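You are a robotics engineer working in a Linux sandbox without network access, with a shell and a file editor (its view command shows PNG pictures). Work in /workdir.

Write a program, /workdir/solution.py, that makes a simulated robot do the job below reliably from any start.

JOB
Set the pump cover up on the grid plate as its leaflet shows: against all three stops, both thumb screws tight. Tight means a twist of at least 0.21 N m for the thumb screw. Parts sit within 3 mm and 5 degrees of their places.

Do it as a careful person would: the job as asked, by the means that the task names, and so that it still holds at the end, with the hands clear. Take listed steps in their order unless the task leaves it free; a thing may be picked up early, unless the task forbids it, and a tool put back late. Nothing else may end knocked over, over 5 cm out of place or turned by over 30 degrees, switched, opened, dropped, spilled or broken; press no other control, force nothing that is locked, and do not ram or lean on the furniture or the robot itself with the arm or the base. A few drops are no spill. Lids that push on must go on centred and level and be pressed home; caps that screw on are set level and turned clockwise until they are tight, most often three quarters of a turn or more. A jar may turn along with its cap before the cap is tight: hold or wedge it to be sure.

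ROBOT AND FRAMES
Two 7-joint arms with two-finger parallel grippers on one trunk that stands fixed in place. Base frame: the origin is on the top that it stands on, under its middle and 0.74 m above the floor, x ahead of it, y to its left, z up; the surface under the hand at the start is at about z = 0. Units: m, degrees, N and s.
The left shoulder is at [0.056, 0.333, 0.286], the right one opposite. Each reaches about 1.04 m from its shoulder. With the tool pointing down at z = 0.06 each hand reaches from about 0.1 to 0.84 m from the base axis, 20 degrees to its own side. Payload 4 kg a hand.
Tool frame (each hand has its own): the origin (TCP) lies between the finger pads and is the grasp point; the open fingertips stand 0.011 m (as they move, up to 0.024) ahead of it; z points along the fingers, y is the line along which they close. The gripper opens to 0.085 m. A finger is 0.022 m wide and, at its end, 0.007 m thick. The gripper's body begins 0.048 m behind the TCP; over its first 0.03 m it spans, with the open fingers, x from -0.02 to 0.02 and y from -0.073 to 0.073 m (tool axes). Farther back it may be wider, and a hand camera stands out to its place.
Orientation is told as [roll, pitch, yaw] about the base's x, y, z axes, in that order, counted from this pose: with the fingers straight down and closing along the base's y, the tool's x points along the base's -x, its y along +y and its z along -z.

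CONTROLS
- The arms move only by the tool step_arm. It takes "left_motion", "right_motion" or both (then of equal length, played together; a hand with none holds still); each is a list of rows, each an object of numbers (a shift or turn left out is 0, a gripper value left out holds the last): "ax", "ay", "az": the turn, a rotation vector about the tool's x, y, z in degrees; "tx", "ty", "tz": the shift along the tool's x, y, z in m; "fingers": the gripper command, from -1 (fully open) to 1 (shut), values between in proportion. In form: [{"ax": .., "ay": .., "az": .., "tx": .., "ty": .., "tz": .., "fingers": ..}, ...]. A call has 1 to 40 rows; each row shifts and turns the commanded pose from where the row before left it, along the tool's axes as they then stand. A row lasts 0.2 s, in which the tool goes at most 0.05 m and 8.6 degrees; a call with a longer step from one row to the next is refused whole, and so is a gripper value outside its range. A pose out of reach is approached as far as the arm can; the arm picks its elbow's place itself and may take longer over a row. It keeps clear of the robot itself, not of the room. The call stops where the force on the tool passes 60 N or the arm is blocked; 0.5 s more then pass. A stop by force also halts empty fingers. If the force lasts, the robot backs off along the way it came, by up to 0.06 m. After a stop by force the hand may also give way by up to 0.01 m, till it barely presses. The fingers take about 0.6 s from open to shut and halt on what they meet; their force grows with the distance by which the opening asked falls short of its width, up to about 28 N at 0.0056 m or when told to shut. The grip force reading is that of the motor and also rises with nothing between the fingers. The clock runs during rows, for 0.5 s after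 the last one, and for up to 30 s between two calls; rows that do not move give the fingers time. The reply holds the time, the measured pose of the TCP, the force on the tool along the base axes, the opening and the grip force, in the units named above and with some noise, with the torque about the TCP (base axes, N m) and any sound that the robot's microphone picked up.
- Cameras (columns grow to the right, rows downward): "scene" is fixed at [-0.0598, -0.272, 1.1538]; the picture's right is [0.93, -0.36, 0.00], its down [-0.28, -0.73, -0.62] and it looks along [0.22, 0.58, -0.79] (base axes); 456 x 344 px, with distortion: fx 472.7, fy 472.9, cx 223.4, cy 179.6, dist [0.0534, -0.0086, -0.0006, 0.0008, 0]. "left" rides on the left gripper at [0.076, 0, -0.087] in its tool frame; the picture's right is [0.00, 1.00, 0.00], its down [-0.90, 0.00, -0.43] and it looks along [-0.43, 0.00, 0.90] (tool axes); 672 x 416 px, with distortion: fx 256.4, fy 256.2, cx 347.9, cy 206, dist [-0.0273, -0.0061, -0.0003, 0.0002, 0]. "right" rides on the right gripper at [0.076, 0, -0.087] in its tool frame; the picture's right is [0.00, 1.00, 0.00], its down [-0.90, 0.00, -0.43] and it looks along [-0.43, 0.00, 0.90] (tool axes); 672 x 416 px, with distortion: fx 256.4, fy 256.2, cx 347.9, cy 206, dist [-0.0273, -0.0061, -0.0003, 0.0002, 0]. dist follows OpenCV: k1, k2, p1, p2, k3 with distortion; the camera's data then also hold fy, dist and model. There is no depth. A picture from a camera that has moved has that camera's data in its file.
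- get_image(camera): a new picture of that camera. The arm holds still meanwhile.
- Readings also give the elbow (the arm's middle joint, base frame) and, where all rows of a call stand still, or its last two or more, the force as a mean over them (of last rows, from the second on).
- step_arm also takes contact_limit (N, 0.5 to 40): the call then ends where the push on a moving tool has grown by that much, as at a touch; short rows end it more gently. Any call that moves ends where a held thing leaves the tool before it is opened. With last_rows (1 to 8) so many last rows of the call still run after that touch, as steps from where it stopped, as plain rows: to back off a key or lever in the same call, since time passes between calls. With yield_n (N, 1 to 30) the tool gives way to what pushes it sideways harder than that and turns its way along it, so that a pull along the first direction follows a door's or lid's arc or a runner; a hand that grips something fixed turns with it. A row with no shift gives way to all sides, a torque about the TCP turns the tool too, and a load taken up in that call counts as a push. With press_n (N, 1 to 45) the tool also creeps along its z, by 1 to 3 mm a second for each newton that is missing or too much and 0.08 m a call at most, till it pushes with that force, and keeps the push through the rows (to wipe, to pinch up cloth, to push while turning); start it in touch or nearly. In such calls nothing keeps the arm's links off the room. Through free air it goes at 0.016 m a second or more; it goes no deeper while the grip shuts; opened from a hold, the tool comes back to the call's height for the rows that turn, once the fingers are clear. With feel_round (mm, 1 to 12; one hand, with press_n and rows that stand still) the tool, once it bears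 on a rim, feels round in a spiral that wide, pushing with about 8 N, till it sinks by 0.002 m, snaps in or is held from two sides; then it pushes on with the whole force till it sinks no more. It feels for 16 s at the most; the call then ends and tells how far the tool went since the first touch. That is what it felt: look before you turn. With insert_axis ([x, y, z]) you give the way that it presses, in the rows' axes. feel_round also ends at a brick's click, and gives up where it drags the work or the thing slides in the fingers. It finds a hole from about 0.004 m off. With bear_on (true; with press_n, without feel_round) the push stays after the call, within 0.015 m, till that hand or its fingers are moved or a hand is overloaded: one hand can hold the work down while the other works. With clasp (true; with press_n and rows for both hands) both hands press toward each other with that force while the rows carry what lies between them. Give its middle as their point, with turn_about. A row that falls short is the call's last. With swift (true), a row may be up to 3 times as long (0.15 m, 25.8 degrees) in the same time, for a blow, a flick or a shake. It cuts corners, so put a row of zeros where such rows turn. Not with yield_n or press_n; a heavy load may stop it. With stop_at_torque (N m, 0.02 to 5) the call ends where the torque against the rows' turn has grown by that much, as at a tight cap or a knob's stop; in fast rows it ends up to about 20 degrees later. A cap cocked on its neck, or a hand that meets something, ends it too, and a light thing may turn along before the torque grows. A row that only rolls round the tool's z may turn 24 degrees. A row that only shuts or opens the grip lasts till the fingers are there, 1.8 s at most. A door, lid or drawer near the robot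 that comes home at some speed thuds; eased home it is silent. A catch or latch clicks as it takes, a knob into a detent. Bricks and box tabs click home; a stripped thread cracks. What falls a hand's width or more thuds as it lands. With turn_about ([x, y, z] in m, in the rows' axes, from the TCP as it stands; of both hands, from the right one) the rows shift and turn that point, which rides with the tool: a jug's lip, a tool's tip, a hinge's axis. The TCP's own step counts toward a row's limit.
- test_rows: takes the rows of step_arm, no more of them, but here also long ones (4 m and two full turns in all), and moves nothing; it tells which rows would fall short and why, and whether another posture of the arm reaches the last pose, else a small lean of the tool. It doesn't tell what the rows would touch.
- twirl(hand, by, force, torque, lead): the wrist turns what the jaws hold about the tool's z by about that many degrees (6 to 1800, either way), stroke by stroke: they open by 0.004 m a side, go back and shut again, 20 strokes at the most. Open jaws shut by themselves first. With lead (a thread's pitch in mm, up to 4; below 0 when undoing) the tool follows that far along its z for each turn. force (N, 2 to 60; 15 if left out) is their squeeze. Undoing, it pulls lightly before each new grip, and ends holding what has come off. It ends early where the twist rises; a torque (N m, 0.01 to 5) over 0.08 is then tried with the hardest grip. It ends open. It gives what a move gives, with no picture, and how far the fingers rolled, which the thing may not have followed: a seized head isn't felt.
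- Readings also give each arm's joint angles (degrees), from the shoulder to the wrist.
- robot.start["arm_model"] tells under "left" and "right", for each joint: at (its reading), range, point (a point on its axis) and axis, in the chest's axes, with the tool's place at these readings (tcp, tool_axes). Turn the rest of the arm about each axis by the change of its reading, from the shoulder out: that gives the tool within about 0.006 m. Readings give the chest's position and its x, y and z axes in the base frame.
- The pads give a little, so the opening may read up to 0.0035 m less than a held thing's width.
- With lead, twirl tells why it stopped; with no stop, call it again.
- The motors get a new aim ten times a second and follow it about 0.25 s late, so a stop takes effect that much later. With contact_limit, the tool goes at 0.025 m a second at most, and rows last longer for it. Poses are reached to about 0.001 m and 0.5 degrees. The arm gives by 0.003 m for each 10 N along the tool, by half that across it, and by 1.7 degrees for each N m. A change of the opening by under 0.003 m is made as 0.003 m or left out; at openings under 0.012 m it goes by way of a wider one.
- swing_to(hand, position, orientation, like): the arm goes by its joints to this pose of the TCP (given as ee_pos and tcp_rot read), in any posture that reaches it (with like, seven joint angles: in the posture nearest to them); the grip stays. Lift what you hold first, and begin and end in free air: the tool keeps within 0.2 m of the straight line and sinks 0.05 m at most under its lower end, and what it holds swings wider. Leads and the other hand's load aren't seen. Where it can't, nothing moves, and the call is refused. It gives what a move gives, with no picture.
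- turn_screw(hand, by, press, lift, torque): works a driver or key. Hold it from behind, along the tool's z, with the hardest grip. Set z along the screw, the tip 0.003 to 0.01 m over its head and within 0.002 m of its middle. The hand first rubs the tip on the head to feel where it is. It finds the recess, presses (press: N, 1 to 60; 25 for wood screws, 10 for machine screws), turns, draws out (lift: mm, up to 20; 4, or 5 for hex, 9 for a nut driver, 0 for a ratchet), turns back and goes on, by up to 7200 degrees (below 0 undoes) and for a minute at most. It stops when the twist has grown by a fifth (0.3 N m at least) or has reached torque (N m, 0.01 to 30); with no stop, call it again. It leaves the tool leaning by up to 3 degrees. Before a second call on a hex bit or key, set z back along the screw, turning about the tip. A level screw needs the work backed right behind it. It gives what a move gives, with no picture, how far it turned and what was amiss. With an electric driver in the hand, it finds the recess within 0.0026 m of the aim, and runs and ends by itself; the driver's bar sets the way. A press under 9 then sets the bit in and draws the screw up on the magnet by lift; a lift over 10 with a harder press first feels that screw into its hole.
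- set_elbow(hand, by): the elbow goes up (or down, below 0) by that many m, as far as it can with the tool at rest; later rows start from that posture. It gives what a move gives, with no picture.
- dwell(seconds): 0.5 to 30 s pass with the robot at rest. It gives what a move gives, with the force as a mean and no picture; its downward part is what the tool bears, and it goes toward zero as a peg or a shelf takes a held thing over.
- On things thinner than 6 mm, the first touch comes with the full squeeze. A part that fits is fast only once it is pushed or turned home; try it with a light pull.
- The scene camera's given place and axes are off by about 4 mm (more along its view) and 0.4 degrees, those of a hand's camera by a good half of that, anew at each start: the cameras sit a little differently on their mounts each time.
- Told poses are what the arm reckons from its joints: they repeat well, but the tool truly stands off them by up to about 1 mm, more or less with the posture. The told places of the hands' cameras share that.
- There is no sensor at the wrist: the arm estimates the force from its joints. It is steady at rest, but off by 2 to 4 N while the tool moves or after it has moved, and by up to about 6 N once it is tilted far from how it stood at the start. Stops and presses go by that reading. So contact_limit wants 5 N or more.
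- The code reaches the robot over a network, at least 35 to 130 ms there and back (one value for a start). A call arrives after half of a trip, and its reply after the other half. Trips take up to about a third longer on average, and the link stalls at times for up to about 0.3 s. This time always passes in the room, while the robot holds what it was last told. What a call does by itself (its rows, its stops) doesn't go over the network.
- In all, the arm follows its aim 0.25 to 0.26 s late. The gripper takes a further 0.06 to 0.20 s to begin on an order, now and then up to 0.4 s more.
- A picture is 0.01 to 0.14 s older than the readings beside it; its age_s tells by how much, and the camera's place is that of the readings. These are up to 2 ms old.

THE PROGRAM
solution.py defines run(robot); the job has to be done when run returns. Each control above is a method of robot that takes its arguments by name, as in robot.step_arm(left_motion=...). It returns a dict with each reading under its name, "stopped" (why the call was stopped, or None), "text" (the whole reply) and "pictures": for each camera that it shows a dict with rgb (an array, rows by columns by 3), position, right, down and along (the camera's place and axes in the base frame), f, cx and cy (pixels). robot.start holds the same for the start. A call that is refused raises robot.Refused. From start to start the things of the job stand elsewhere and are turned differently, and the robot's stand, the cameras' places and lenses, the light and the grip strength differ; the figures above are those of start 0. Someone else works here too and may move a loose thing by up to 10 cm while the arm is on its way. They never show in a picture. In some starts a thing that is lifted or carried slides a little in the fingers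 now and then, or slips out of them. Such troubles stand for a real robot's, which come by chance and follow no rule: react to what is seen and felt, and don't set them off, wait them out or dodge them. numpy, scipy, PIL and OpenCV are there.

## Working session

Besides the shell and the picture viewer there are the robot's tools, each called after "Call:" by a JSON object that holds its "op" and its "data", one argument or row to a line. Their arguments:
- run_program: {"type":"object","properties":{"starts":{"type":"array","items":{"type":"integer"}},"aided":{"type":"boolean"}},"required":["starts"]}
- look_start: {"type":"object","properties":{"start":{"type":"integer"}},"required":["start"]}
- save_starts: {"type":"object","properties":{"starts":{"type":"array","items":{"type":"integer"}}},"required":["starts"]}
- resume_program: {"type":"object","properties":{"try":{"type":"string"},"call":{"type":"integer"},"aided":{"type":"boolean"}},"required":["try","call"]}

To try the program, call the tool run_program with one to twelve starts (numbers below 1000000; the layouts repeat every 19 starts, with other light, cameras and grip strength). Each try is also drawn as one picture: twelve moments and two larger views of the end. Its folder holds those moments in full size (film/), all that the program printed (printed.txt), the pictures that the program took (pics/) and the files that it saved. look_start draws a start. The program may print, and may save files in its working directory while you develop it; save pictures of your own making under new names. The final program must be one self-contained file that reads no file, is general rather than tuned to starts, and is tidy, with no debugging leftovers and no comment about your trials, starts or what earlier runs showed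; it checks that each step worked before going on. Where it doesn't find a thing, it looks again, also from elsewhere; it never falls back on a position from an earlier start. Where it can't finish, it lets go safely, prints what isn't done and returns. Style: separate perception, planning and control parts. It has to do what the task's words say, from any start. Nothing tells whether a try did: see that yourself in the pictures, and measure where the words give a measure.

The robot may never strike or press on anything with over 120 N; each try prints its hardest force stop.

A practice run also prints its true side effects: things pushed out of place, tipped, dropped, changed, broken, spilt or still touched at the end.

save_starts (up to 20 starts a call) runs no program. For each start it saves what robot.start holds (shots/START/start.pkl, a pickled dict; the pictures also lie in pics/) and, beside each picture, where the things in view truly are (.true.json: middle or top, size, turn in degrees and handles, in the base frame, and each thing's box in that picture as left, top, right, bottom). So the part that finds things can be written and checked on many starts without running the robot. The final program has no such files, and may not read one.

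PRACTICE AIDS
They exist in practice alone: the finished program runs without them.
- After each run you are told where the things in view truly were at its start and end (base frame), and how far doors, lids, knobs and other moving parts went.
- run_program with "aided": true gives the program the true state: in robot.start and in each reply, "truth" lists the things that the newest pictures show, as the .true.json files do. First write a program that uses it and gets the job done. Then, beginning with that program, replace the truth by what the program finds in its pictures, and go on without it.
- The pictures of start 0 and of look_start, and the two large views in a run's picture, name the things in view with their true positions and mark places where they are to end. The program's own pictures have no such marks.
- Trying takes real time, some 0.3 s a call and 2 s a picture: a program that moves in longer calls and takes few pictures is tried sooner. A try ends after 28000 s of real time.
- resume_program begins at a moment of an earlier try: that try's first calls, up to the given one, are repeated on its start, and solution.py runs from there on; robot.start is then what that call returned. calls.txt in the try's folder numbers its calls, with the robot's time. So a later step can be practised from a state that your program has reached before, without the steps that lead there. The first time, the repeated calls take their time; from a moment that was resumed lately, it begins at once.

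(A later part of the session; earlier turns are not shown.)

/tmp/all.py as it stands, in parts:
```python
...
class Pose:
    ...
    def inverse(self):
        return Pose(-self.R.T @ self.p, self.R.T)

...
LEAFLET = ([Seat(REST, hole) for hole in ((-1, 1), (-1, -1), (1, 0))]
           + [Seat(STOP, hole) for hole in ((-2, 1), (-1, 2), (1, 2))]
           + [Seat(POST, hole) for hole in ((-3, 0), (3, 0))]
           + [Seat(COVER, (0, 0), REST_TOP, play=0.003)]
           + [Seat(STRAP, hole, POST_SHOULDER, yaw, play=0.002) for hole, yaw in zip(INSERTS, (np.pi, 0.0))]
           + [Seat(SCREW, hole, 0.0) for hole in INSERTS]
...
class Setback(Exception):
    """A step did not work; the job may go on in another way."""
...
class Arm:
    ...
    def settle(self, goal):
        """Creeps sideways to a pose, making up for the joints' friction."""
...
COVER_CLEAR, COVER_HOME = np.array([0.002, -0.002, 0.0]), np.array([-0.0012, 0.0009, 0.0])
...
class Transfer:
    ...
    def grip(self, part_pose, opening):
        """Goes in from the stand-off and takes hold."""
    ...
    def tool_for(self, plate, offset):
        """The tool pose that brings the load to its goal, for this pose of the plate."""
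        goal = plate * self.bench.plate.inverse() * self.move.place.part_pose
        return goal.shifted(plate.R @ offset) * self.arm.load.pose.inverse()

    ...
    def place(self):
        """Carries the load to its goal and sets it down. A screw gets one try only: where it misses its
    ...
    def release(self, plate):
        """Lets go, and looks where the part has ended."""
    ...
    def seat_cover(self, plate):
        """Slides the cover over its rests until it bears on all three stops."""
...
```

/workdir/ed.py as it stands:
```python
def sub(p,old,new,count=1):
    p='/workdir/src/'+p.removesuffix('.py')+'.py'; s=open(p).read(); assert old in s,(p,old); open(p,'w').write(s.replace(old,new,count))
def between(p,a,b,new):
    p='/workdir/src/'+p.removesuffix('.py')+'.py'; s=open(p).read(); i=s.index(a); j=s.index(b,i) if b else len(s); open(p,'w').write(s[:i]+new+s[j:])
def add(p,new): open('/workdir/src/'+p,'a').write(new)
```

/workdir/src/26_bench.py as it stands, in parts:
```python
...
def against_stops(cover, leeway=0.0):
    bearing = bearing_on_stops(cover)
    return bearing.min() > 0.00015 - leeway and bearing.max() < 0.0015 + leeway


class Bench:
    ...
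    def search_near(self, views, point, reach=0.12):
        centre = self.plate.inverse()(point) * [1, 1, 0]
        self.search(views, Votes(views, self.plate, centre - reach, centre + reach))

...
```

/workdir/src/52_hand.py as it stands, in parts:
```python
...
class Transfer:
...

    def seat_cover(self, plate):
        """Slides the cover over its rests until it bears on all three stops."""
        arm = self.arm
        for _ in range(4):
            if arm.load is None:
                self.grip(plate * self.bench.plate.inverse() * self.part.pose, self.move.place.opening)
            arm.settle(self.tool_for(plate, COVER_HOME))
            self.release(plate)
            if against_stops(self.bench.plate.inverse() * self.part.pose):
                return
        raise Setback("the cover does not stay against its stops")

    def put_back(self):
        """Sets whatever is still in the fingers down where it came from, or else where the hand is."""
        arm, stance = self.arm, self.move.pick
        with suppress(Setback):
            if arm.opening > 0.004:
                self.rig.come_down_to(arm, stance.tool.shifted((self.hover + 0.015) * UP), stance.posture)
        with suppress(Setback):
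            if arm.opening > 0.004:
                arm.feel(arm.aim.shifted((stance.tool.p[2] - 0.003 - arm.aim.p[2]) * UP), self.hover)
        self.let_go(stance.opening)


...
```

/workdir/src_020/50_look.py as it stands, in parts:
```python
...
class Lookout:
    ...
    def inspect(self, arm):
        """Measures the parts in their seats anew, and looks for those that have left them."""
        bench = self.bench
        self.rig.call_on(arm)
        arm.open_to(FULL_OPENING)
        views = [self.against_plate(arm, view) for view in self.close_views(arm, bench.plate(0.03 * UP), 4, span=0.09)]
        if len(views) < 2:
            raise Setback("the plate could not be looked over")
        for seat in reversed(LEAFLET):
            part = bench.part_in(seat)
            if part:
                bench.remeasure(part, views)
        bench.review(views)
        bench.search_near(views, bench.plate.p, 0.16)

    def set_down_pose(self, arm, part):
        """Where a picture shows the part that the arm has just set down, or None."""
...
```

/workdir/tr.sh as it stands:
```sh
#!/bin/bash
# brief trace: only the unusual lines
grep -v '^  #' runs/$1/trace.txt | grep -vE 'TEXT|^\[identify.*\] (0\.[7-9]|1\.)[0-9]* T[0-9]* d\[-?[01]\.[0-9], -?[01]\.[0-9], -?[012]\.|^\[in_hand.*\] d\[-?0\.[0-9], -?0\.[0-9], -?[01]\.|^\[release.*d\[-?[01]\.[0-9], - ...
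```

```bash
cd /workdir; sed -n 546,608p runs/020_start37/trace.txt | cut -c1-170; grep -h "bearing_on" runs/0{16,19,20}_start*/trace.txt | cut -c1-80 | wc -l;  for f in runs/0{16,19,20}_start*/trace.txt; do echo $f $(grep -h "bearing_on" $f | sed 's/.*s\] //' | tr '\n' ' '); done
```

```text
[sighted 2.1s] r cover (0.031,0.148) T0 -> (0, 0) w34 lean -0/0 gap 8.0/8.0 cost 1.2
  #443 step_ r t989 1 [0.0, 0.0, 0.0] [-0.17]  -> [357.0, 39.3, 115.0] [-0.2, 0.0, -6.2] F[-0.0, -4.0, -2.0] o50.0
  #444 step_ r t990 1 [-0.8, 0.0, 0.0]   -> [357.7, 39.9, 115.0] [-0.2, 0.0, -6.2] F[1.0, -4.0, -1.0] o50.0
  #445 step_ r t996 28 [0.0, 0.0, 80.0]  {'contact_limit': 7.0} -> [357.7, 39.3, 34.9] [-0.2, 0.0, -6.2] F[0.0, -3.0, 1.0] o50.0
  #446 step_ r t997 1 [0.0, 0.0, 0.0] [1.0]  -> [357.7, 39.3, 34.9] [-0.2, 0.0, -6.2] F[0.0, -3.0, 2.0] o34.0
  #447 img right
[in_hand 0.1s] d[0.1, 0.1, 0.3] r[-0.1, 0.1, -0.0] like 0.63 agree 0.78
  #448 step_ r t1000 9 [-0.0, 0.0, -30.0]  {'contact_limit': 16.0} -> [358.1, 39.6, 65.3] [-0.2, 0.0, -6.2] F[-1.0, -2.0, -4.0] o34.0
  #449 step_ r t1001 3 [-0.1, 0.1, -89.0]   -> [357.8, 39.4, 154.0] [-0.2, 0.1, -6.2] F[-2.0, -3.0, -5.0] o34.0
  #450 swing r t1003     -> [210.1, 67.6, 154.5] [-0.1, -0.1, 0.1] F[0.0, -4.0, -3.0] o34.0
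  #451 step_ r t1004 2 [0.0, 0.0, 43.3]   -> [209.6, 67.9, 110.2] [-0.2, -0.1, 0.1] F[-1.0, -4.0, -2.0] o34.0
  #452 img right
[in_hand 0.2s] d[-0.0, 0.0, 0.0] r[-0.0, 0.0, -0.0] like 0.67 agree 0.67
  #453 step_ r t1005 1 [0.0, 0.3, 11.8]   -> [210.1, 68.5, 99.2] [-0.2, -0.1, 0.0] F[0.0, -2.0, -0.0] o34.0
  #454 step_ r t1009 20 [0.0, 0.0, 29.0]  {'contact_limit': 7.0} -> [210.9, 68.3, 71.4] [-0.2, -0.1, 0.1] F[-1.0, -3.0, -1.0] o34.0
  #455 step_ r t1011 5 [-2.9, 3.2, 0.0]   -> [213.9, 71.3, 71.3] [-0.2, -0.1, 0.0] F[-1.0, -4.0, -2.0] o34.0
  #456 step_ r t1012 1 [0.4, 0.1, -0.0]   -> [213.8, 71.1, 71.1] [-0.2, -0.1, 0.0] F[-0.0, -3.0, -2.0] o34.0
  #457 step_ r t1012 1 [0.3, 0.2, -0.0]   -> [213.0, 72.0, 71.4] [-0.2, -0.1, 0.0] F[-0.0, -4.0, -3.0] o34.0
  #458 step_ r t1013 1 [-0.3, -0.4, 0.0]   -> [213.0, 71.8, 71.3] [-0.2, -0.1, 0.0] F[-0.0, -4.0, -3.0] o34.0
  #459 step_ r t1014 1 [-0.3, -0.3, 0.0]   -> [213.8, 70.7, 71.6] [-0.2, -0.1, 0.0] F[-1.0, -4.0, -1.0] o34.0
  #460 step_ r t1014 1 [0.3, 0.5, -0.0]   -> [213.8, 70.8, 71.6] [-0.2, -0.1, 0.0] F[-1.0, -4.0, -1.0] o34.0
  #461 step_ r t1015 1 [0.3, 0.4, -0.0]   -> [213.2, 71.9, 70.9] [-0.2, -0.1, 0.0] F[-0.0, -3.0, -1.0] o34.0
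  #462 step_ r t1016 1 [0.0, 0.0, 0.0] [-0.17]  -> [213.2, 72.0, 70.9] [-0.2, -0.1, 0.0] F[-1.0, -4.0, 0.0] o49.6
  #463 step_ r t1018 6 [-0.0, 0.0, -80.0]   -> [213.3, 71.4, 150.7] [-0.1, -0.2, 0.0] F[-2.0, -3.0, -2.0] o49.6
  #464 img right
[release 0.2s] ended d[0.2, 1.7, -0.1] r[0.1, 0.3, 0.1]
[bearing_on_stops 0.0s] [1.29 0.   0.08]
  #465 step_ r t1024 28 [-0.7, 0.0, 79.3]  {'contact_limit': 7.0} -> [212.1, 71.1, 70.5] [0.1, 0.2, 0.0] F[-2.0, -1.0, 0.0] o49.6
  #466 step_ r t1026 1 [0.0, 0.0, 0.0] [1.0]  -> [213.0, 71.7, 70.8] [0.1, 0.2, 0.0] F[-2.0, -2.0, -2.0] o34.0
  #467 img right
[in_hand 0.1s] d[-0.3, 0.1, 0.0] r[0.0, 0.0, -0.0] like 0.66 agree 0.71
  #468 step_ r t1027 1 [-0.1, -0.6, -0.0]   -> [213.0, 71.7, 70.8] [0.1, 0.2, 0.0] F[-2.0, -2.0, -2.0] o34.0
  #469 step_ r t1028 1 [-0.1, -0.3, 0.0]   -> [212.8, 70.2, 70.8] [0.1, 0.2, 0.0] F[-1.0, -2.0, -0.0] o34.0
  #470 step_ r t1028 1 [-0.3, 0.7, 0.0]   -> [213.2, 71.5, 70.9] [0.1, 0.2, 0.0] F[1.0, -3.0, 0.0] o34.0
  #471 step_ r t1029 1 [0.0, 0.0, 0.0] [-0.17]  -> [213.2, 71.5, 70.9] [0.1, 0.2, 0.0] F[1.0, -3.0, 0.0] o49.6
  #472 step_ r t1031 6 [0.0, 0.0, -80.0]   -> [213.3, 71.5, 150.9] [0.2, 0.1, 0.0] F[-1.0, -1.0, -2.0] o49.6
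  #473 img right
[release 0.2s] ended d[0.3, 1.3, -0.1] r[0.1, 0.2, 0.0]
[bearing_on_stops 0.0s] [0.79 0.12 0.15]
  #474 step_ r t1037 27 [0.1, -0.4, 80.0]  {'contact_limit': 7.0} -> [212.9, 71.7, 71.4] [0.1, 0.2, 0.0] F[-2.0, -1.0, 1.0] o49.6
  #475 step_ r t1039 1 [0.0, 0.0, 0.0] [1.0]  -> [213.0, 71.5, 71.4] [0.0, 0.2, 0.0] F[-2.0, -2.0, 1.0] o34.0
  #476 img right
[in_hand 0.1s] d[-0.4, 0.1, -0.0] r[-0.0, 0.0, -0.0] like 0.66 agree 0.72
  #477 step_ r t1040 1 [0.1, -0.1, 0.0]   -> [213.0, 71.5, 71.4] [0.0, 0.2, 0.0] F[-2.0, -2.0, 1.0] o34.0
  #478 step_ r t1041 1 [0.0, 0.0, 0.0] [-0.17]  -> [213.0, 71.6, 71.4] [0.1, 0.2, 0.0] F[-2.0, -1.0, 1.0] o49.6
  #479 step_ r t1042 6 [-0.0, 0.0, -80.0]   -> [212.7, 71.4, 150.6] [0.1, 0.1, 0.0] F[-0.0, -1.0, 0.0] o49.6
  #480 img right
[release 0.2s] ended d[0.3, 1.5, -0.1] r[-0.1, 0.3, -0.1]
[bearing_on_stops 0.0s] [0.98 0.19 0.07]
  #481 step_ r t1049 28 [-0.5, 0.5, 79.9]  {'contact_limit': 7.0} -> [212.6, 71.3, 70.7] [0.0, 0.2, 0.0] F[1.0, -2.0, 2.0] o49.6
  #482 step_ r t1050 1 [0.0, 0.0, 0.0] [1.0]  -> [212.7, 71.4, 70.9] [0.1, 0.2, 0.0] F[1.0, -1.0, 2.0] o34.0
  #483 img right
[in_hand 0.1s] d[-0.6, 0.1, -0.1] r[0.0, -0.0, -0.1] like 0.65 agree 0.72
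  #484 step_ r t1051 1 [0.7, -0.5, 0.0]   -> [212.1, 70.8, 70.9] [0.1, 0.2, -0.1] F[2.0, -2.0, 2.0] o34.0
  #485 step_ r t1052 1 [-0.3, 0.4, 0.0]   -> [212.1, 70.8, 70.9] [0.1, 0.2, -0.1] F[2.0, -2.0, 2.0] o34.0
  #486 step_ r t1052 1 [-0.3, 0.4, 0.0]   -> [212.6, 71.2, 70.9] [0.0, 0.2, 0.0] F[0.0, -2.0, 2.0] o34.0
  #487 step_ r t1053 1 [0.0, 0.0, 0.0] [-0.17]  -> [212.5, 71.1, 70.9] [0.3, -0.2, 0.0] F[1.0, -1.0, 1.0] o49.6
  #488 step_ r t1055 6 [0.0, 0.0, -80.0]   -> [211.9, 71.8, 151.1] [0.4, -0.2, 0.0] F[-1.0, -2.0, -0.0] o49.6
  #489 img right
[release 0.2s] ended d[0.3, 1.4, -0.0] r[-0.1, 0.4, -0.1]
[bearing_on_stops 0.0s] [ 0.8   0.13 -0.03]
PRINT Setback: the cover does not stay against its stops.
  #490 step_ r t1056 1 [0.0, 0.0, 0.0] [-1.0]  -> [212.0, 71.7, 150.7] [0.4, -0.2, 0.0] F[-1.0, -2.0, -1.0] o85.3
77
runs/016_start15/trace.txt [ 0.35 0.26 -0.01] [0.71 0.6 0.47] [0.76 0.47 0.57] [0.84 1.08 0.82]
runs/016_start27/trace.txt [ 0.28 -0.11 -0.23] [ 1.01 -0.04 -0.07] [ 0.53 -0.18 -0.22] [0.8 0.64 0.65] [0.62 0.55 0.57] [0.55 0.48 0.21]
runs/016_start28/trace.txt [0.27 0.58 0.54] [0.27 0.64 0.6 ] [0.41 0.19 0.33]
runs/016_start29/trace.txt [0.69 0.67 0.58]
runs/016_start30/trace.txt [0.7 0.41 0.27] [0.72 0.32 0.37] [0.63 0.37 0.26]
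runs/016_start31/trace.txt [0.03 0.84 0.94] [0.47 0.43 0.7 ] [0.48 0.6 0.8 ] [0.56 0.69 0.98]
runs/016_start32/trace.txt
runs/019_start16/trace.txt [0.6 0.45 0.17] [0.68 0.48 0.39] [0.52 0.28 0.05]
runs/019_start17/trace.txt [1.39 0.32 0.15] [0.61 0.86 0.64] [ 0.88 0.58 -1.49] [0.83 0.93 0.94] [0.95 0.93 1. ] [1.02 0.78 0.8 ] [0.9 0.7 0.78]
runs/019_start18/trace.txt
runs/019_start19/trace.txt [0.76 0.75 0.7 ] [0.88 0.39 0.51] [0.84 0.46 0.54] [0.87 0.94 0.68]
runs/019_start24/trace.txt [1.04 1.09 1.01] [1.14 0.94 1.02] [0.99 0.89 0.48]
runs/019_start29/trace.txt [ 1.13 0.06 -0.19] [0.93 0.86 0.78] [0.73 0.8 0.65] [0.58 0.99 0.63]
runs/019_start32/trace.txt [0.95 1.08 0.86] [0.96 0.8 0.65] [ 0.75 0.77 -0.04]
runs/020_start20/trace.txt [0.45 0.44 0.33] [0.5 0.1 0.19] [0.47 0.34 0.31]
runs/020_start21/trace.txt [1.2 0.04 0.3 ] [0.72 0.75 0.5 ] [0.64 0.68 0.72] [0.43 0.81 0.19]
runs/020_start22/trace.txt [0.11 0.24 0.02] [0.19 0.3 0.18] [0.26 0.37 0.22] [0.14 1.03 0.37]
runs/020_start23/trace.txt [0.64 0.45 0.28] [0.87 0.54 0.41] [0.63 0.49 0.27]
runs/020_start25/trace.txt [1.12 0.81 0.79] [1.01 0.39 0.58] [ 0.68 0.93 -0.03] [ 0.76 0.4 -0.19]
runs/020_start26/trace.txt [0.69 0.4 0.18] [0.62 0.36 0.24] [0.39 0.55 0.26]
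runs/020_start33/trace.txt [0.27 0.71 0.67] [0.13 0.73 0.63] [-0.07 0.47 0.01]
runs/020_start37/trace.txt [1.29 0. 0.08] [0.79 0.12 0.15] [0.98 0.19 0.07] [ 0.8 0.13 -0.03] [0.58 1.05 1.27] [0.44 0.98 1.19] [0.34 1.1 0.81] [0.22 1.15 0.92]
```

```bash
cd /workdir; cat > /tmp/e1.py <<'EOF'
from ed import *
between('52_hand','    def seat_cover(self, plate):','    def put_back','''    def seat_cover(self, plate):
        """Slides the cover over its rests until it bears on all three stops, each time making up for
        what it was seen to be off."""
        arm, home = self.arm, COVER_HOME
        for _ in range(4):
            if arm.load is None:
                self.grip(plate * self.bench.plate.inverse() * self.part.pose, self.move.place.opening)
            arm.settle(self.tool_for(plate, home))
            self.release(plate)
            cover = self.bench.plate.inverse() * self.part.pose
            if against_stops(cover):
                return
            home = home + np.clip(0.6 * (COVER_HOME - cover.p) * [1, 1, 0], -0.0004, 0.0004)
        if not against_stops(cover, 0.0004):
            raise Setback("the cover does not stay against its stops")

''')
sub('50_look','''        for seat in reversed(LEAFLET):
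''','''        bench.search_near(views, bench.plate.p, 0.16)
        for seat in reversed(LEAFLET):
''')
sub('50_look','''"""Measures the parts in their seats anew, and looks for those that have left them."""''','''"""Measures the parts in their seats anew. Missing parts are looked for before that, as they may
        hide others, and after it, as some may have left their seats."""''')
EOF
PYTHONPATH=. python /tmp/e1.py; ./tr.sh 020_start25 170 | tail -45; ./tr.sh 020_start23 170 | tail -45
```

```text
[sighted 4.2s] l heel post (0.117,0.102) T90 -> (-3,0) w18 lean -30/60 gap 2.0/8.0 cost 7.2
288 > l heel post (0.190,0.136) T90 -> bench w18 lean -0/0 gap 6.5/8.0 cost 5.7
314 > l heel post (-0.130,0.141) T90 -> (3,0) w18 lean -30/60 gap 8.0/8.0 cost 6.7
[sighted 4.3s] l heel post (-0.131,0.141) T90 -> (3,0) w18 lean -30/60 gap 8.0/8.0 cost 6.3
[search_near 0.2s] cover [56,164,-8]; strap [248,168,-10]; strap [-40,138,-10]; screw [143,4,-1] T80; screw [250,24,48]; tower [287,-110,43]; tower [231,-82,42] T0 missin
[inspect 3.1s] stop[-0.4,0.1,-0.2]0.4 stop[0.0,0.3,-0.3]0.3 stop[0.0,0.0,-0.0]0.1 post[0.1,0.5,0.3]0.5 post[-0.1,-0.2,0.5]0.2
352 > l cover (0.056,0.164) T0 -> (0,0) w34 lean 0/0 gap 8.0/8.0 cost 2.1
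383 > l strap (-0.040,0.138) T0 -> (-2,0) w20 lean 0/0 gap 8.0/4.0 cost 2.7
405 > l strap (0.248,0.168) T0 -> (2,0) w20 lean 0/0 gap 8.0/8.0 cost 3.7
[identify 0.6s] 0.68 T0 d[0.1,-0.3,-0.4] r[-0.2,-0.3,0.1]
[search_near 0.2s] screw [143,4,-1] T80; screw [250,24,48]; tower [287,-110,43]; tower [231,-82,42] T0 missing []
[inspect 6.9s] stop[-0.9,0.1,-0.4]1.7 stop[0.2,0.8,-0.3]0.0 stop[0.3,0.8,-1.2]0.0 post[0.1,0.5,0.3]0.5 post[-0.1,-0.2,0.5]0.2 cover[-1.4,1.0,-0.4]0.5 strap[0.5,0.0,-0.4]0
435 > l thumb screw (0.250,0.024) T0 -> (-2,0) w28 lean 0/0 gap 8.0/8.0 cost 1.6
[identify 0.5s] 0.68 T0 d[-0.7,0.5,-0.0] r[0.0,0.0,1.8]
[identify 0.5s] 0.67 T0 d[0.1,0.0,0.3] r[0.0,-0.5,0.1]
[search_near 0.2s] screw [143,4,-1] T80; tower [287,-110,43]; tower [231,-82,42] T0 missing []
[inspect 6.5s] stop[-0.9,0.2,0.4]2.1 stop[0.3,0.6,-0.0]1.0 stop[-0.2,0.7,-0.0]1.2 post[0.5,0.5,0.3]0.6 post[0.2,-0.4,0.5]0.3 cover[-1.4,1.0,0.0]0.4 strap[0.2,-0.3,-0.3]1.
465 > l thumb screw (0.143,0.004) T80 -> bench w8 lean -20/-20 gap 3.5/8.0 cost 6.1
[release 0.1s] ended d[1.9,-2.9,-0.0] r[0.2,0.1,-1.3]
489 > l thumb screw (-0.157,-0.168) T80 -> (2,0) w28 lean 20/-60 gap 8.0/8.0 cost 4.0
[in_hand 0.2s] d[-1.0,0.1,2.4] r[0.0,0.0,-0.0] like 0.74 agree 0.67
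[identify 1.1s] 0.66 T0 d[0.0,1.2,-0.1] r[0.2,-0.1,-4.5]
[identify 0.0s] NONE
[identify 0.0s] NONE
[identify 0.7s] 0.63 T0 d[-0.2,0.0,0.2] r[0.2,-0.4,-0.0]
[search_near 0.2s] tower [287,-110,43]; tower [231,-82,42] T0 missing []
[inspect 6.6s] stop[-1.0,0.2,0.2]1.7 stop[0.1,0.4,-0.0]1.1 stop[-0.3,0.3,0.1]1.0 post[0.2,0.2,0.1]0.6 post[-0.1,-0.1,0.6]0.2 cover[-1.4,0.7,0.2]0.2 strap[0.5,-0.7,-0.6]1.
[still_there 0.1s] thumb screw d[0.5,0.3,-2.9] r[0.1,0.4,0.5] like 0.58 agree 0.55
[identify 1.1s] 0.63 T0 d[0.0,0.1,-4.5] r[-0.1,0.2,-7.9]
[identify 1.2s] 0.83 T0 d[-0.2,0.5,-4.6] r[0.5,-0.1,-5.4]
[identify 0.0s] NONE
[identify 0.8s] 0.67 T0 d[0.1,0.2,-0.6] r[0.0,-0.0,-1.1]
[search_near 0.2s] tower [287,-110,43]; tower [231,-82,42] T0 missing []
[inspect 7.4s] stop[-1.0,-0.0,0.4]1.7 stop[0.3,0.8,0.3]2.5 stop[-0.2,0.3,0.0]0.1 post[0.2,0.2,0.1]0.6 post[-0.1,-0.1,0.6]0.2 cover[-1.6,0.7,-0.2]0.9 strap[-0.1,-0.3,-0.8]
[search_near 0.2s] tower [287,-110,43]; tower [231,-82,42] T0 missing []
[inspect 6.5s] stop[-0.8,0.1,0.3]2.1 stop[0.1,0.3,0.4]1.0 stop[-0.1,0.2,-0.1]0.5 post[0.2,0.2,0.1]0.6 post[-0.1,-0.1,0.6]0.2 cover[-1.5,0.4,-0.0]0.6 strap[0.1,0.5,0.2]1.4
615 > l tower (0.231,-0.082) T0 -> (-3,2) w26 lean -15/-15 gap 8.0/8.0 cost 2.6
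[still_there 0.1s] tower d[0.4,-0.1,0.1] r[0.2,-0.6,-0.0] like 0.63 agree 0.58
637 > l tower (0.287,-0.110) T0 -> (3,2) w26 lean 0/0 gap 8.0/8.0 cost 2.1
[still_there 0.1s] tower d[0.6,-0.4,0.1] r[-0.2,-0.6,-0.1] like 0.70 agree 0.58
[identify 0.0s] NONE
[identify 0.5s] 0.65 T0 d[0.2,0.0,-0.1] r[0.1,-0.5,0.0]
[search_near 0.2s]  missing []
[inspect 9.6s] stop[-1.0,0.1,0.0]2.2 stop[0.1,0.6,0.3]0.5 stop[-0.4,0.6,0.1]0.5 post[0.4,0.1,0.2]0.7 post[-0.1,-0.1,0.6]0.2 cover[-1.5,0.5,-0.1]0.5 strap[0.1,0.4,0.0]1.5 
PRINT The pump cover is set up.
137 > r stop (-0.139,-0.187) T0 -> (-1,2) w16 lean -0/0 gap 8.0/6.5 cost 2.2
PRINT Setback: the right hand did not get there.
150 > r stop (-0.139,-0.187) T0 -> (-1,2) w16 lean -15/-15 gap 8.0/8.0 cost 2.9
173 > r stop (-0.186,-0.176) T0 -> (1,2) w16 lean -15/-15 gap 8.0/8.0 cost 3.2
196 > r heel post (-0.090,0.031) T0 -> (-3,0) w18 lean -0/0 gap 8.0/8.0 cost 1.9
220 > l heel post (0.174,-0.204) T0 -> (3,0) w18 lean 0/0 gap 8.0/8.0 cost 1.6
[search_near 0.2s] cover [83,157,-8]; strap [139,-195,-10]; strap [-187,176,-10]; screw [142,-9,-2] T80; screw [269,34,48]; tower [108,-159,44]; tower [115,-92,44] T0 mis
[inspect 3.7s] stop[0.1,-0.0,-0.0]0.2 stop[0.1,0.2,0.2]0.5 stop[0.0,-0.1,0.3]0.3 post[-0.5,0.5,0.5]0.7 post[0.1,0.3,0.9]0.3
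255 > r cover (0.083,0.157) T0 -> (0,0) w34 lean -0/0 gap 8.0/8.0 cost 2.0
281 > l strap (-0.187,0.176) T0 -> (-2,0) w20 lean 0/0 gap 7.5/4.0 cost 3.7
305 > r tower (0.108,-0.159) T0 -> (-3,-2) w26 lean -0/0 gap 8.0/8.0 cost 2.9
[still_there 0.1s] tower d[0.0,-0.1,0.2] r[0.1,0.3,-0.0] like 0.68 agree 0.61
329 > l strap (0.139,-0.195) T0 -> (2,0) w20 lean -15/-15 gap 8.0/4.5 cost 4.3
[identify 2.3s] 0.68 T0 d[0.0,0.3,0.7] r[0.1,0.0,-0.6]
[search_near 0.2s] screw [142,-9,-2] T80; screw [269,34,48]; tower [-90,-60,47]; tower [115,-92,44] T0 missing []
[inspect 6.9s] stop[-0.7,-0.0,-0.1]0.7 stop[0.2,0.4,-0.2]0.5 stop[0.0,0.5,0.3]0.3 post[-0.5,0.5,0.5]0.7 post[-0.7,0.3,0.6]0.2 cover[-1.2,0.6,0.0]0.1 strap[0.2,0.4,0.0]0.8
366 > l thumb screw (0.269,0.034) T0 -> (-2,0) w28 lean 0/0 gap 8.0/8.0 cost 1.7
[identify 0.0s] NONE
[search_near 0.2s] screw [142,-9,-2] T80; tower [-90,-60,47]; tower [115,-92,44] T0 missing []
[inspect 5.1s] stop[-0.4,0.4,0.1]0.9 stop[0.1,0.2,-0.1]0.0 stop[0.0,0.3,0.1]0.2 post[-0.5,0.5,0.5]0.7 post[-0.5,0.1,0.6]0.2 cover[-1.2,0.7,0.2]0.1 strap[-0.3,-0.3,-0.0]0.
396 > l thumb screw (0.142,-0.009) T80 -> (2,0) w28 lean -20/60 gap 4.0/8.0 cost 5.6
[still_there 0.0s] thumb screw NONE
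PRINT Setback: a thumb screw did not stay where it was put.
[still_there 0.1s] strap d[1.9,0.1,0.1] r[-0.1,-0.1,-2.7] like 0.59 agree 0.64
[identify 1.1s] 0.59 T0 d[1.9,0.1,0.2] r[0.0,0.0,-2.6]
[search_near 2.7s] tower [-90,-60,47]; tower [115,-92,44] T0 missing []
[inspect 6.8s] stop[-0.9,-0.2,-0.3]1.0 stop[0.1,0.3,0.2]0.7 stop[-0.2,0.5,0.1]0.1 post[-0.5,0.5,0.5]0.7 post[-0.5,0.1,0.6]0.2 cover[-1.4,0.6,0.1]0.3 strap[-0.7,-0.0,-0.1]
[search_near 0.2s] tower [-90,-60,47]; tower [115,-92,44] T0 missing []
[inspect 5.0s] stop[-1.0,0.4,-0.4]0.8 stop[-0.0,0.6,-0.3]0.0 stop[-0.1,0.4,-0.5]0.0 post[-0.5,0.5,0.5]0.7 post[-0.5,0.1,0.6]0.2 cover[-1.4,0.7,0.0]0.3 strap[-0.0,0.3,0.4]
[still_there 0.1s] thumb screw d[0.2,0.0,-4.6] r[0.4,-0.4,-0.2] like 0.54 agree 0.68
[identify 1.2s] 0.63 T0 d[0.1,0.0,-5.0] r[0.2,0.2,9.5]
[identify 1.3s] 0.87 T0 d[-0.0,-0.3,-5.2] r[-0.1,-0.2,6.3]
[identify 0.0s] NONE
[identify 0.0s] NONE
[search_near 0.2s] tower [-90,-60,47]; tower [115,-92,44] T0 missing []
[inspect 8.2s] stop[-0.4,0.2,0.3]0.9 stop[0.4,0.5,0.2]0.4 stop[-0.1,0.4,0.1]0.2 post[0.2,0.7,0.6]0.8 post[-0.5,0.4,0.3]0.2 cover[-1.2,0.6,-0.3]0.4 strap[0.6,0.1,-0.1]1.7 
486 > l tower (0.115,-0.092) T0 -> (-3,2) w26 lean -0/0 gap 8.0/8.0 cost 1.4
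[identify 1.2s] 0.55 T0 d[-0.0,-0.2,-0.4] r[0.0,0.0,0.7]
[still_there 0.1s] tower d[-0.3,0.4,0.2] r[-0.1,-0.0,-0.3] like 0.45 agree 0.78
508 > r tower (-0.090,-0.060) T0 -> (3,2) w26 lean -0/0 gap 8.0/8.0 cost 1.5
[still_there 0.1s] tower d[0.1,-0.2,0.0] r[-0.2,-0.2,0.4] like 0.69 agree 0.50
[identify 1.6s] 0.69 T0 d[0.2,0.2,-0.1] r[0.0,0.1,-0.8]
[search_near 0.2s]  missing []
[inspect 8.9s] stop[-0.6,-0.1,0.3]1.0 stop[0.1,0.3,0.4]0.4 stop[-0.2,0.2,-0.1]0.3 post[0.2,0.7,0.6]0.8 post[-0.7,0.5,0.5]0.2 cover[-1.3,0.4,-0.0]0.2 strap[0.2,-0.1,0.1]1.
PRINT The pump cover is set up.
```

```bash
cd /workdir; cat t21.py; cat build.sh; cat exp/all.py; cat src/30_arm.py src/32_room.py
```

```text
# quiet offline plan for first checkpoints: python t21.py RUN...
from t3 import *
import io,contextlib
from multiprocessing import Pool
def one(run):
    ck=min(int(x[:-3]) for x in os.listdir(f'runs/{run}/ck')); f=io.StringIO(); t=time.process_time()
    with contextlib.redirect_stdout(f):
        job=job_at(run,ck); simulate(job,True)
        for seat in SCREW_SEATS:
            try: job.planner().upright_over(job.bench.plate(seat.pose(SCREW_GRIP_HEIGHT*UP)),np.radians(STROKE))
            except Setback as e: print('  SCREW',seat,e)
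    return f'{run} {time.process_time()-t:.0f}s\n'+''.join(l+'\n' for l in f.getvalue().split('\n')[1:-1] if 'NO MOVE' in l or 'SCREW' in l or 'legs 0' in l or float(l.split('cost ')[1].split()[0])>6.5 or float(l.split('stray ')[1].split()[0])>.2)
for o in Pool(2).imap(one,sys.argv[1:]): print(o,end='',flush=True)
#!/bin/bash
cd /workdir
cat src/*.py "$@" > solution.py

def run(robot): whole(robot)

# ======================================================================================
# Planning: the robot's body
# ======================================================================================

class Chain:
    """Kinematics of one arm. Every method takes arrays of postures, in radians."""
    AXIS_OF_JOINT = (2, 1, 2, 1, 2, 1, 2)

    def __init__(self, model, chest):
        self.limits = np.radians(model["range"])
        carry, points, self.signs = ORIGIN, [], np.ones(7)
        for i, index in enumerate(self.AXIS_OF_JOINT):
            point, axis = chest + model["point"][i], unit(model["axis"][i])
            points.append(carry(point))
            self.signs[i] = np.sign((carry.R @ axis)[index])
            back = rotation(-axis * np.radians(model["at"][i]))
            carry = carry * Pose(point - back @ point, back)
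        points.append(carry(chest + model["tcp"]))
        self.base, self.shoulder = points[0], points[1]
        self.links = np.diff(points, axis=0)
        self.tool_axes = np.round(carry.R @ np.transpose(model["tool_axes"]))
        self.upper, self.fore, self.hand = np.diff(np.array(points)[1::2, 2])

    def forward(self, q):
        """The joints' points and the TCP, the joints' axes and the tool's orientation."""
        R = np.broadcast_to(np.eye(3), q.shape[:-1] + (3, 3))
        points, axes = [np.broadcast_to(self.base, q.shape[:-1] + (3,))], []
        for i, index in enumerate(self.AXIS_OF_JOINT):
            axes.append(R[..., index] * self.signs[i])
            R = R @ turn_about(index, q[..., i] * self.signs[i])
            points.append(points[-1] + R @ self.links[i])
        return np.stack(points, -2), np.stack(axes, -2), R @ self.tool_axes

    def tool(self, q):
        points, _, R = self.forward(q)
        return Pose(points[-1], R)

    def solve(self, q, p, R, rounds=4):
        """The postures nearest to q that reach these poses, and whether they do."""
        for step in range(rounds + 1):
            points, axes, now = self.forward(q)
            turn = 0.5 * np.cross(now, R, axis=-2).sum(-1)
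            error = np.concatenate([p - points[:, -1], 0.3 * turn], -1)
            if step == rounds:
                return q, np.linalg.norm(error, axis=-1) < 5e-4
            J = np.concatenate([np.cross(axes, points[:, -1:] - points[:, :-1]), 0.3 * axes], -1)
            gain = np.linalg.solve(J.transpose(0, 2, 1) @ J + 2e-5 * np.eye(6), error[..., None])
            q = q + np.clip((J @ gain)[..., 0], -0.4, 0.4)

    def elbow_rise(self, q):
        """1 where the elbow is as high as it can be for its wrist, -1 where it is as low."""
        points = self.forward(q)[0]
        along = unit(points[..., 5, :] - self.shoulder)
        out, above = (unit(v - along * (v * along).sum(-1, keepdims=True)) for v in (points[..., 3, :] - self.shoulder, UP))
        return (out * above).sum(-1)

    def slack(self, q):
        """How far the joint that is nearest to an end of its range is from it."""
        return np.minimum(q - self.limits[:, 0], self.limits[:, 1] - q).min(-1)

    def postures(self, p, R, swivels=np.radians(np.arange(-104, 105, 16))):
        """Postures for several tool poses, each with the index of the pose it reaches."""
        reach = p - self.hand * R[..., 2] - self.shoulder
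        span = np.linalg.norm(reach, axis=-1)
        index = np.flatnonzero((span < self.upper + self.fore - 0.004) & (span > 0.235))
        index, swivel, arm_flip, wrist_flip = (
            a.ravel() for a in np.meshgrid(index, swivels, [1, -1], [1, -1], indexing="ij"))
        reach, span = reach[index], span[index, None]
        along = reach / span
        above = unit(UP - along * along[:, 2:])
        out = np.cos(swivel)[:, None] * above + np.sin(swivel)[:, None] * np.cross(along, above)
        foot = (self.upper ** 2 - self.fore ** 2 + span ** 2) / (2 * span)
        elbow = along * foot + out * np.sqrt(np.maximum(self.upper ** 2 - foot ** 2, 0))
        q = np.zeros((len(index), 7))

        def aim(direction, flip):
            return (np.arctan2(flip * direction[:, 1], flip * direction[:, 0]),
                    flip * np.arccos(np.clip(direction[:, 2], -1, 1)))

        q[:, 0], q[:, 1] = aim(elbow / self.upper, arm_flip)
        frame = turn_about(2, q[:, 0]) @ turn_about(1, q[:, 1])
        q[:, 2], q[:, 3] = aim(np.einsum("nji,nj->ni", frame, unit(reach - elbow)), 1)
        frame = frame @ turn_about(2, q[:, 2]) @ turn_about(1, q[:, 3])
        left = frame.transpose(0, 2, 1) @ R[index] @ self.tool_axes.T
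        q[:, 4], q[:, 5] = aim(left[..., 2], wrist_flip)
        q[:, 6] = np.arctan2(wrist_flip * left[:, 2, 1], -wrist_flip * left[:, 2, 0])
        q *= self.signs
        keep = self.slack(q) > 0
        index = index[keep]
        q, reached = self.solve(q[keep], p[index], R[index])
        keep = reached & (self.slack(q) > MIN_SLACK)
        return q[keep], index[keep]


MIN_SLACK = np.radians(4.0)
FULL_OPENING = 0.085
CAMERA_IN_TOOL = Pose(np.array([0.076, 0.0, -0.087]), rotation([0, -0.445, 0]) @ turn_about(2, np.pi / 2))

# Balls that cover the robot: (x, y, z, radius), or for an arm (joint, share of the way to
# the next joint, radius).
ARM_BALLS = np.array(
    [(1, s, r) for s, r in ((0, .068), (.33, .058), (.66, .05))]
    + [(2, s, r) for s, r in ((0, .05), (.33, .052), (.66, .06))]
    + [(3, s, r) for s, r in ((0, .068), (.33, .058), (.66, .048))]
    + [(4, s, r) for s, r in ((0, .042), (.5, .048))]
    + [(5, s, r) for s, r in ((0, .052), (.3, .046), (.6, .042))])
HAND_BALLS = np.array(
    [(0, 0, -.16, .042), (0, 0, -.12, .042), (.05, .022, -.152, .032), (.05, -.022, -.152, .032),
     (.082, 0, -.098, .022), (-.042, 0, -.1, .024), (0, 0, -.075, .028)])
MAST_BALLS = np.array(
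    [(0, 0, z, .046) for z in (.015, .055)]
    + [(x, 0, .092, .028) for x in np.arange(-.09, .07, .025)]
    + [(-.163 * s, 0, .1 + .62 * s, .026) for s in np.linspace(0, 1, 22)]
    + [(-.15, 0, .8, .05), (-.13, 0, .86, .07)])


def fingertip(opening):
    """How far the fingertips stand ahead of the TCP."""
    return min(0.024, np.sqrt(0.0571 ** 2 - (opening / 2 - 0.0049) ** 2) - 0.032)


def half_span(opening):
    """How far the knuckles stand out to either side."""
    return 0.062 + 0.011 * opening / FULL_OPENING


def hand_boxes(opening):
    """The gripper as boxes (low corner, high corner) in the tool frame, fingertips first."""
    half, tip, knuckle = opening / 2, fingertip(opening), half_span(opening)
    pairs = [((-.011, half, tip - .016), (.011, half + .0085, tip)),
             ((-.011, half, tip - .037), (.011, half + .0125, tip - .016)),
             ((-.0195, half, tip - .062), (.0195, half + .032, tip - .038))]
    boxes = []
    for low, high in pairs:
        boxes += [(low, high), ((low[0], -high[1], low[2]), (high[0], -low[1], high[2]))]
    boxes += [((-.02, -knuckle, -.1), (.02, knuckle, -.048)),
              ((-.037, -.037, -.18), (.037, .037, -.097)),
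              ((-.056, -.02, -.119), (-.03, .02, -.082)),
              ((.035, -.045, -.17), (.077, .045, -.135)),
              ((.066, -.015, -.114), (.1, .015, -.081))]
    return np.array(boxes)


@lru_cache(maxsize=None)
def hand_skin(opening, coarseness=1):
    """Points on the gripper, and how far each has to stay above whatever lies below it."""
    points, gaps = [], []
    for i, box in enumerate(hand_boxes(opening)):
        finger = i < 4
        points.append(box_skin(*box, coarseness * (0.0056 if finger else 0.011)))
        gaps.append(np.full(len(points[-1]), 0.0008 if finger else 0.004))
    return np.concatenate(points), np.concatenate(gaps)


def carry_all(p, R, points):
    """The same points as each of several poses carries them."""
    return p[:, None] + points @ R.transpose(0, 2, 1)


def ball_gaps(centres, radii, balls):
    """The least gap between each of several sets of balls and one fixed set."""
    squares = ((centres ** 2).sum(-1)[..., None] - 2 * centres @ balls[:, :3].T
               + (balls[:, :3] ** 2).sum(-1))
    return (np.sqrt(np.maximum(squares, 0)) - radii[:, None] - balls[:, 3]).min((-1, -2))


def finger_balls(opening):
    half, tip = opening / 2, fingertip(opening)
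    balls = np.array([(0, half + .004, tip - .006, .013), (0, half + .006, tip - .026, .014),
                      (0, half + .013, tip - .054, .025), (0, half_span(opening) - .03, -.078, .032)])
    return np.concatenate([balls, balls * [1, -1, 1, 1]])


def body_balls(chain, q, fingers):
    """Centres and radii of the balls that cover an arm and its hand, given those of fingers and load."""
    points, _, R = chain.forward(q)
    joint, share = ARM_BALLS[:, 0].astype(int), ARM_BALLS[:, 1:2]
    arm = points[:, joint] * (1 - share) + points[:, joint + 1] * share
    hand = np.concatenate([HAND_BALLS, fingers])
    return (np.concatenate([arm, carry_all(points[:, -1], R, hand[:, :3])], 1),
            np.concatenate([ARM_BALLS[:, 2], hand[:, 3]]))


def column_balls(chain):
    return np.array([(*chain.base[:2], z, 0.052) for z in np.arange(0.02, 0.25, 0.032)])


# ======================================================================================
# Planning: free space and paths
# ======================================================================================

TRAVEL_FLOOR, REAR = 0.11, -0.22
VIA_BEND = 0.72     # at the corners of a path the wrist is well bent, since it may have passed through straight
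# The robot sets its elbow a little differently from a plan, so the arm keeps farther off the walls there.
ELBOW_PLAY = 0.02 * ramp(np.abs(ARM_BALLS[:, 0] + ARM_BALLS[:, 1] - 3), 1.5, 0)


class FreeSpace:
    """Where one arm, with its load, is clear of the room and of the rest of the robot."""

    def __init__(self, chain, plate, other_chain, other_posture, fingers):
        self.chain, self.plate, self.fingers = chain, plate, fingers
        centres, radii = body_balls(other_chain, other_posture[None], finger_balls(FULL_OPENING))
        self.fixed = np.concatenate(
            [MAST_BALLS, column_balls(other_chain), np.column_stack([centres[0], radii])])
        self.column = column_balls(chain)

    def gaps(self, q, floor=0.0):
        """The least gap in each posture, with the hand kept above the floor height. The unseen room
        behind the robot is out of bounds, and so is a hanging elbow, to which the robot does not swing."""
        centres, radii = body_balls(self.chain, q, self.fingers)
        arm = len(ARM_BALLS)
        undersides = centres[..., 2] - radii
        folded = (np.linalg.norm(centres[:, arm - 2:, None] - centres[:, None, :6], axis=-1)
                  - radii[arm - 2:, None] - radii[:6])
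        gaps = [ball_gaps(centres[:, 1:], radii[1:], self.fixed),
                ball_gaps(centres[:, 6:], radii[6:], self.column),
                folded.min((1, 2)), undersides[:, :arm - 1].min(1) - 0.06,
                (centres[..., 0] - radii).min(1) - REAR, 0.15 * self.chain.elbow_rise(q) - 0.005]
        if floor:
            gaps.append(undersides[:, arm - 1:].min(1) - floor + 0.02)
        if self.plate is not None:
            radii[:arm] += ELBOW_PLAY
            gaps.append((wall_gaps(self.plate, centres[:, 1:]) - radii[1:]).min(1))
        return np.min(gaps, 0)

    def floor_lift(self, q):
        """How far the hand has to rise from each posture to be at travelling height."""
        centres, radii = body_balls(self.chain, q, self.fingers)
        return TRAVEL_FLOOR + 0.003 - (centres[..., 2] - radii)[:, len(ARM_BALLS) - 1:].min(1)

    def detour(self, starts, ends):
        """A cost for straight moves of the joints that take the tool far off its way, or that are not clear."""
        q = starts + np.linspace(0, 1, 7)[:, None, None] * (ends - starts)
        blocked = self.gaps(q[1:-1].reshape(-1, 7)).reshape(5, -1).min(0) < 0.01
        return 8 * np.maximum(straying(self.chain.forward(q)[0][..., -1, :]) - 0.04, 0) + 2.5 * blocked

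    def path(self, start, goal):
        """Postures that lead from start to goal by clear straight moves of the joints, or None.
        Routes branch out from both ends until two of them meet."""
        ends = np.array([start, goal])
        tightest = self.gaps(ends, TRAVEL_FLOOR) - 0.004

        def clear(q):
            least = (tightest + 0.03 * np.abs(q[:, None] - ends).max(-1)).min(1)
            return self.gaps(q, TRAVEL_FLOOR) > np.minimum(least, 0.015)

        if headway(clear, ends[:1], ends[1:])[0] == 1:
            return [goal]
        chance = np.random.default_rng(0)
        low, high = (self.chain.limits + [0.1, -0.1]).T
        trees = [[start]], [[goal]]
        for spread in (0.15, 0.3, 0.5, 0.8) + (1.2, 0.6, 2.0) * 6:
            vias = start + chance.uniform(0, 1, (120, 1)) * (goal - start)
            vias = np.clip(vias + chance.normal(0, spread, vias.shape), low, high)
            vias = vias[(self.gaps(vias, TRAVEL_FLOOR) > 0.02) & (straightness(vias, VIA_BEND) == 0)]
            if len(vias):
                heads, tails = (branch_out(clear, tree, vias) for tree in trees)
                routes = [head + tail[-2::-1] for head, tail in zip(heads, tails) if head and tail]
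                if routes:
                    return cut_short(clear, min(routes, key=self.length), chance)
        return None

    def length(self, route):
        """The cost of a route, for the joints and for the tool."""
        q = np.concatenate([np.linspace(a, b, 6) for a, b in zip(route, route[1:])])
        return travel(*route) + 4 * straying(self.chain.forward(q)[0][:, -1])


def headway(clear, starts, ends):
    """Which share of each straight move from a start to its end is clear."""
    starts, ends = np.broadcast_arrays(starts, ends)
    count = 2 + int(np.abs(ends - starts).max() / 0.06)
    passed = np.zeros(len(starts), int)
    for first in range(0, count, 8):
        alive = np.flatnonzero(passed == first)
        if len(alive):
            shares = np.arange(first + 1, min(first + 8, count) + 1)[:, None] / count
            q = starts[alive, None] + shares * (ends - starts)[alive, None]
            passed[alive] += np.logical_and.accumulate(clear(q.reshape(-1, 7)).reshape(len(alive), -1), 1).sum(1)
    return passed / count


def branch_out(clear, tree, vias):
    """Adds routes that lead towards the vias, and returns for each via the route to it, or None."""
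    tips = np.array([route[-1] for route in tree])
    nearest = travel(vias[:, None], tips).argmin(1)
    arrivals = []
    for i, via, share in zip(nearest, vias, headway(clear, tips[nearest], vias)):
        tip = via if share == 1 else tips[i] + 0.7 * share * (via - tips[i])
        if share > 0.05 and straightness(tip, VIA_BEND) == 0:
            tree.append(tree[i] + [tip])
        arrivals.append(tree[-1] if share == 1 else None)
    return arrivals


def cut_short(clear, route, chance):
    """The corners of a route after its start, once those that are needless have been left out
    and the others drawn in as far as they go."""
    for _ in range(4):
        corners, at = route[:1], 0
        while at < len(route) - 1:
            shares = headway(clear, route[at][None], np.array(route[at + 1:]))
            at += 1 + np.flatnonzero(shares == 1).max(initial=0)
            corners.append(route[at])
        route = corners
        for i in range(1, len(route) - 1):
            before, corner, after = route[i - 1:i + 2]
            options = corner + chance.uniform(0, 1, (40, 7)) ** 2 * ((before + after) / 2 - corner)
            passable = headway(clear, before[None], options) + headway(clear, options, after[None]) == 2
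            options = options[passable & (straightness(options, VIA_BEND) == 0)]
            route[i] = min([corner, *options], key=lambda option: travel(before, option, after))
    return route[1:]


def travel(*postures):
    """The cost of going through these postures: mostly the turn of the busiest joint."""
    steps = [np.abs(b - a) for a, b in zip(postures, postures[1:])]
    return sum(step.max(-1) + 0.15 * step.sum(-1) for step in steps)


def straightness(q, bend=0.55):
    """Above zero where the elbow or the wrist is nearly straight: the robot may not find such a posture."""
    return np.maximum(bend - np.abs(q[..., 5]), 0) + np.maximum(0.4 - q[..., 3], 0)


def over_backwards(q):
    """Where the shoulder is turned round and bent back: there is seldom a clear way into such a posture."""
    return (q[..., 1] < 0) & (np.abs(q[..., 0]) > 1.6)


def halfway(start, end):
    options = start + np.array([.5, .4, .6, .3, .7, .2, .8])[:, None] * (end - start)
    return options[straightness(options, VIA_BEND).argmin()]


def straying(track):
    """How far the points of a track get from the straight way between its ends."""
    way = track[-1] - track[0]
    shares = ((track - track[0]) * way).sum(-1, keepdims=True) / ((way * way).sum(-1, keepdims=True) + 1e-9)
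    return np.linalg.norm(track - track[0] - np.clip(shares, 0, 1) * way, axis=-1).max(0)


def swings(chain, start, end):
    """A straight move of the joints, cut into pieces in which the tool strays little."""
    track = chain.forward(np.linspace(start, end, 15))[0][:, -1]
    if straying(track) < 0.14 and track[:, 2].min() > min(track[0, 2], track[-1, 2]) - 0.035:
        return [end]
    middle = halfway(start, end)
    return swings(chain, start, middle) + swings(chain, middle, end)
```

```bash
cd /workdir; OMP_NUM_THREADS=1 timeout 560 python t21.py 020_start26 016_start31 020_start21 020_start25; ./build.sh exp/spies.py exp/all.py; cp -r src src_021
```

```text
020_start26 35s
016_start31 51s
   l rest (-0.161,-0.029) T180 -> bench w7 lean 30/30 gap 8.0/8.0 cost 6.7 8.3s legs 1 stray 0.01 dq 33
   l rest (-0.180,-0.170) T180 -> bench w20 lean -45/45 gap 7.0/8.0 cost 11.2 9.6s legs 2 stray 0.03 dq 130
   l rest (-0.180,-0.170) T90 -> (1, 0) w20 lean 45/-45 gap 8.0/8.0 cost 8.1 1.5s legs 3 stray 0.04 dq 184
   l thumb screw (0.142,0.016) T103 -> (2, 0) w28 lean 45/-60 gap 4.0/8.0 cost 6.9 0.6s legs 1 stray 0.00 dq 155
   l tower (0.194,-0.130) T84 -> (3, 2) w26 lean 36/-60 gap 4.0/8.0 cost 6.8 1.3s legs 2 stray 0.07 dq 73
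020_start21 39s
020_start25 56s
   l rest (-0.081,0.134) T180 -> bench w20 lean 60/-30 gap 2.0/6.5 cost 13.0 6.9s legs 2 stray 0.19 dq 111
   l heel post (0.117,0.103) T90 -> (-3, 0) w18 lean -30/60 gap 2.0/8.0 cost 7.8 1.5s legs 2 stray 0.02 dq 118
   l heel post (-0.130,0.140) T90 -> (3, 0) w18 lean -30/60 gap 8.0/8.0 cost 6.7 1.0s legs 2 stray 0.06 dq 82
```

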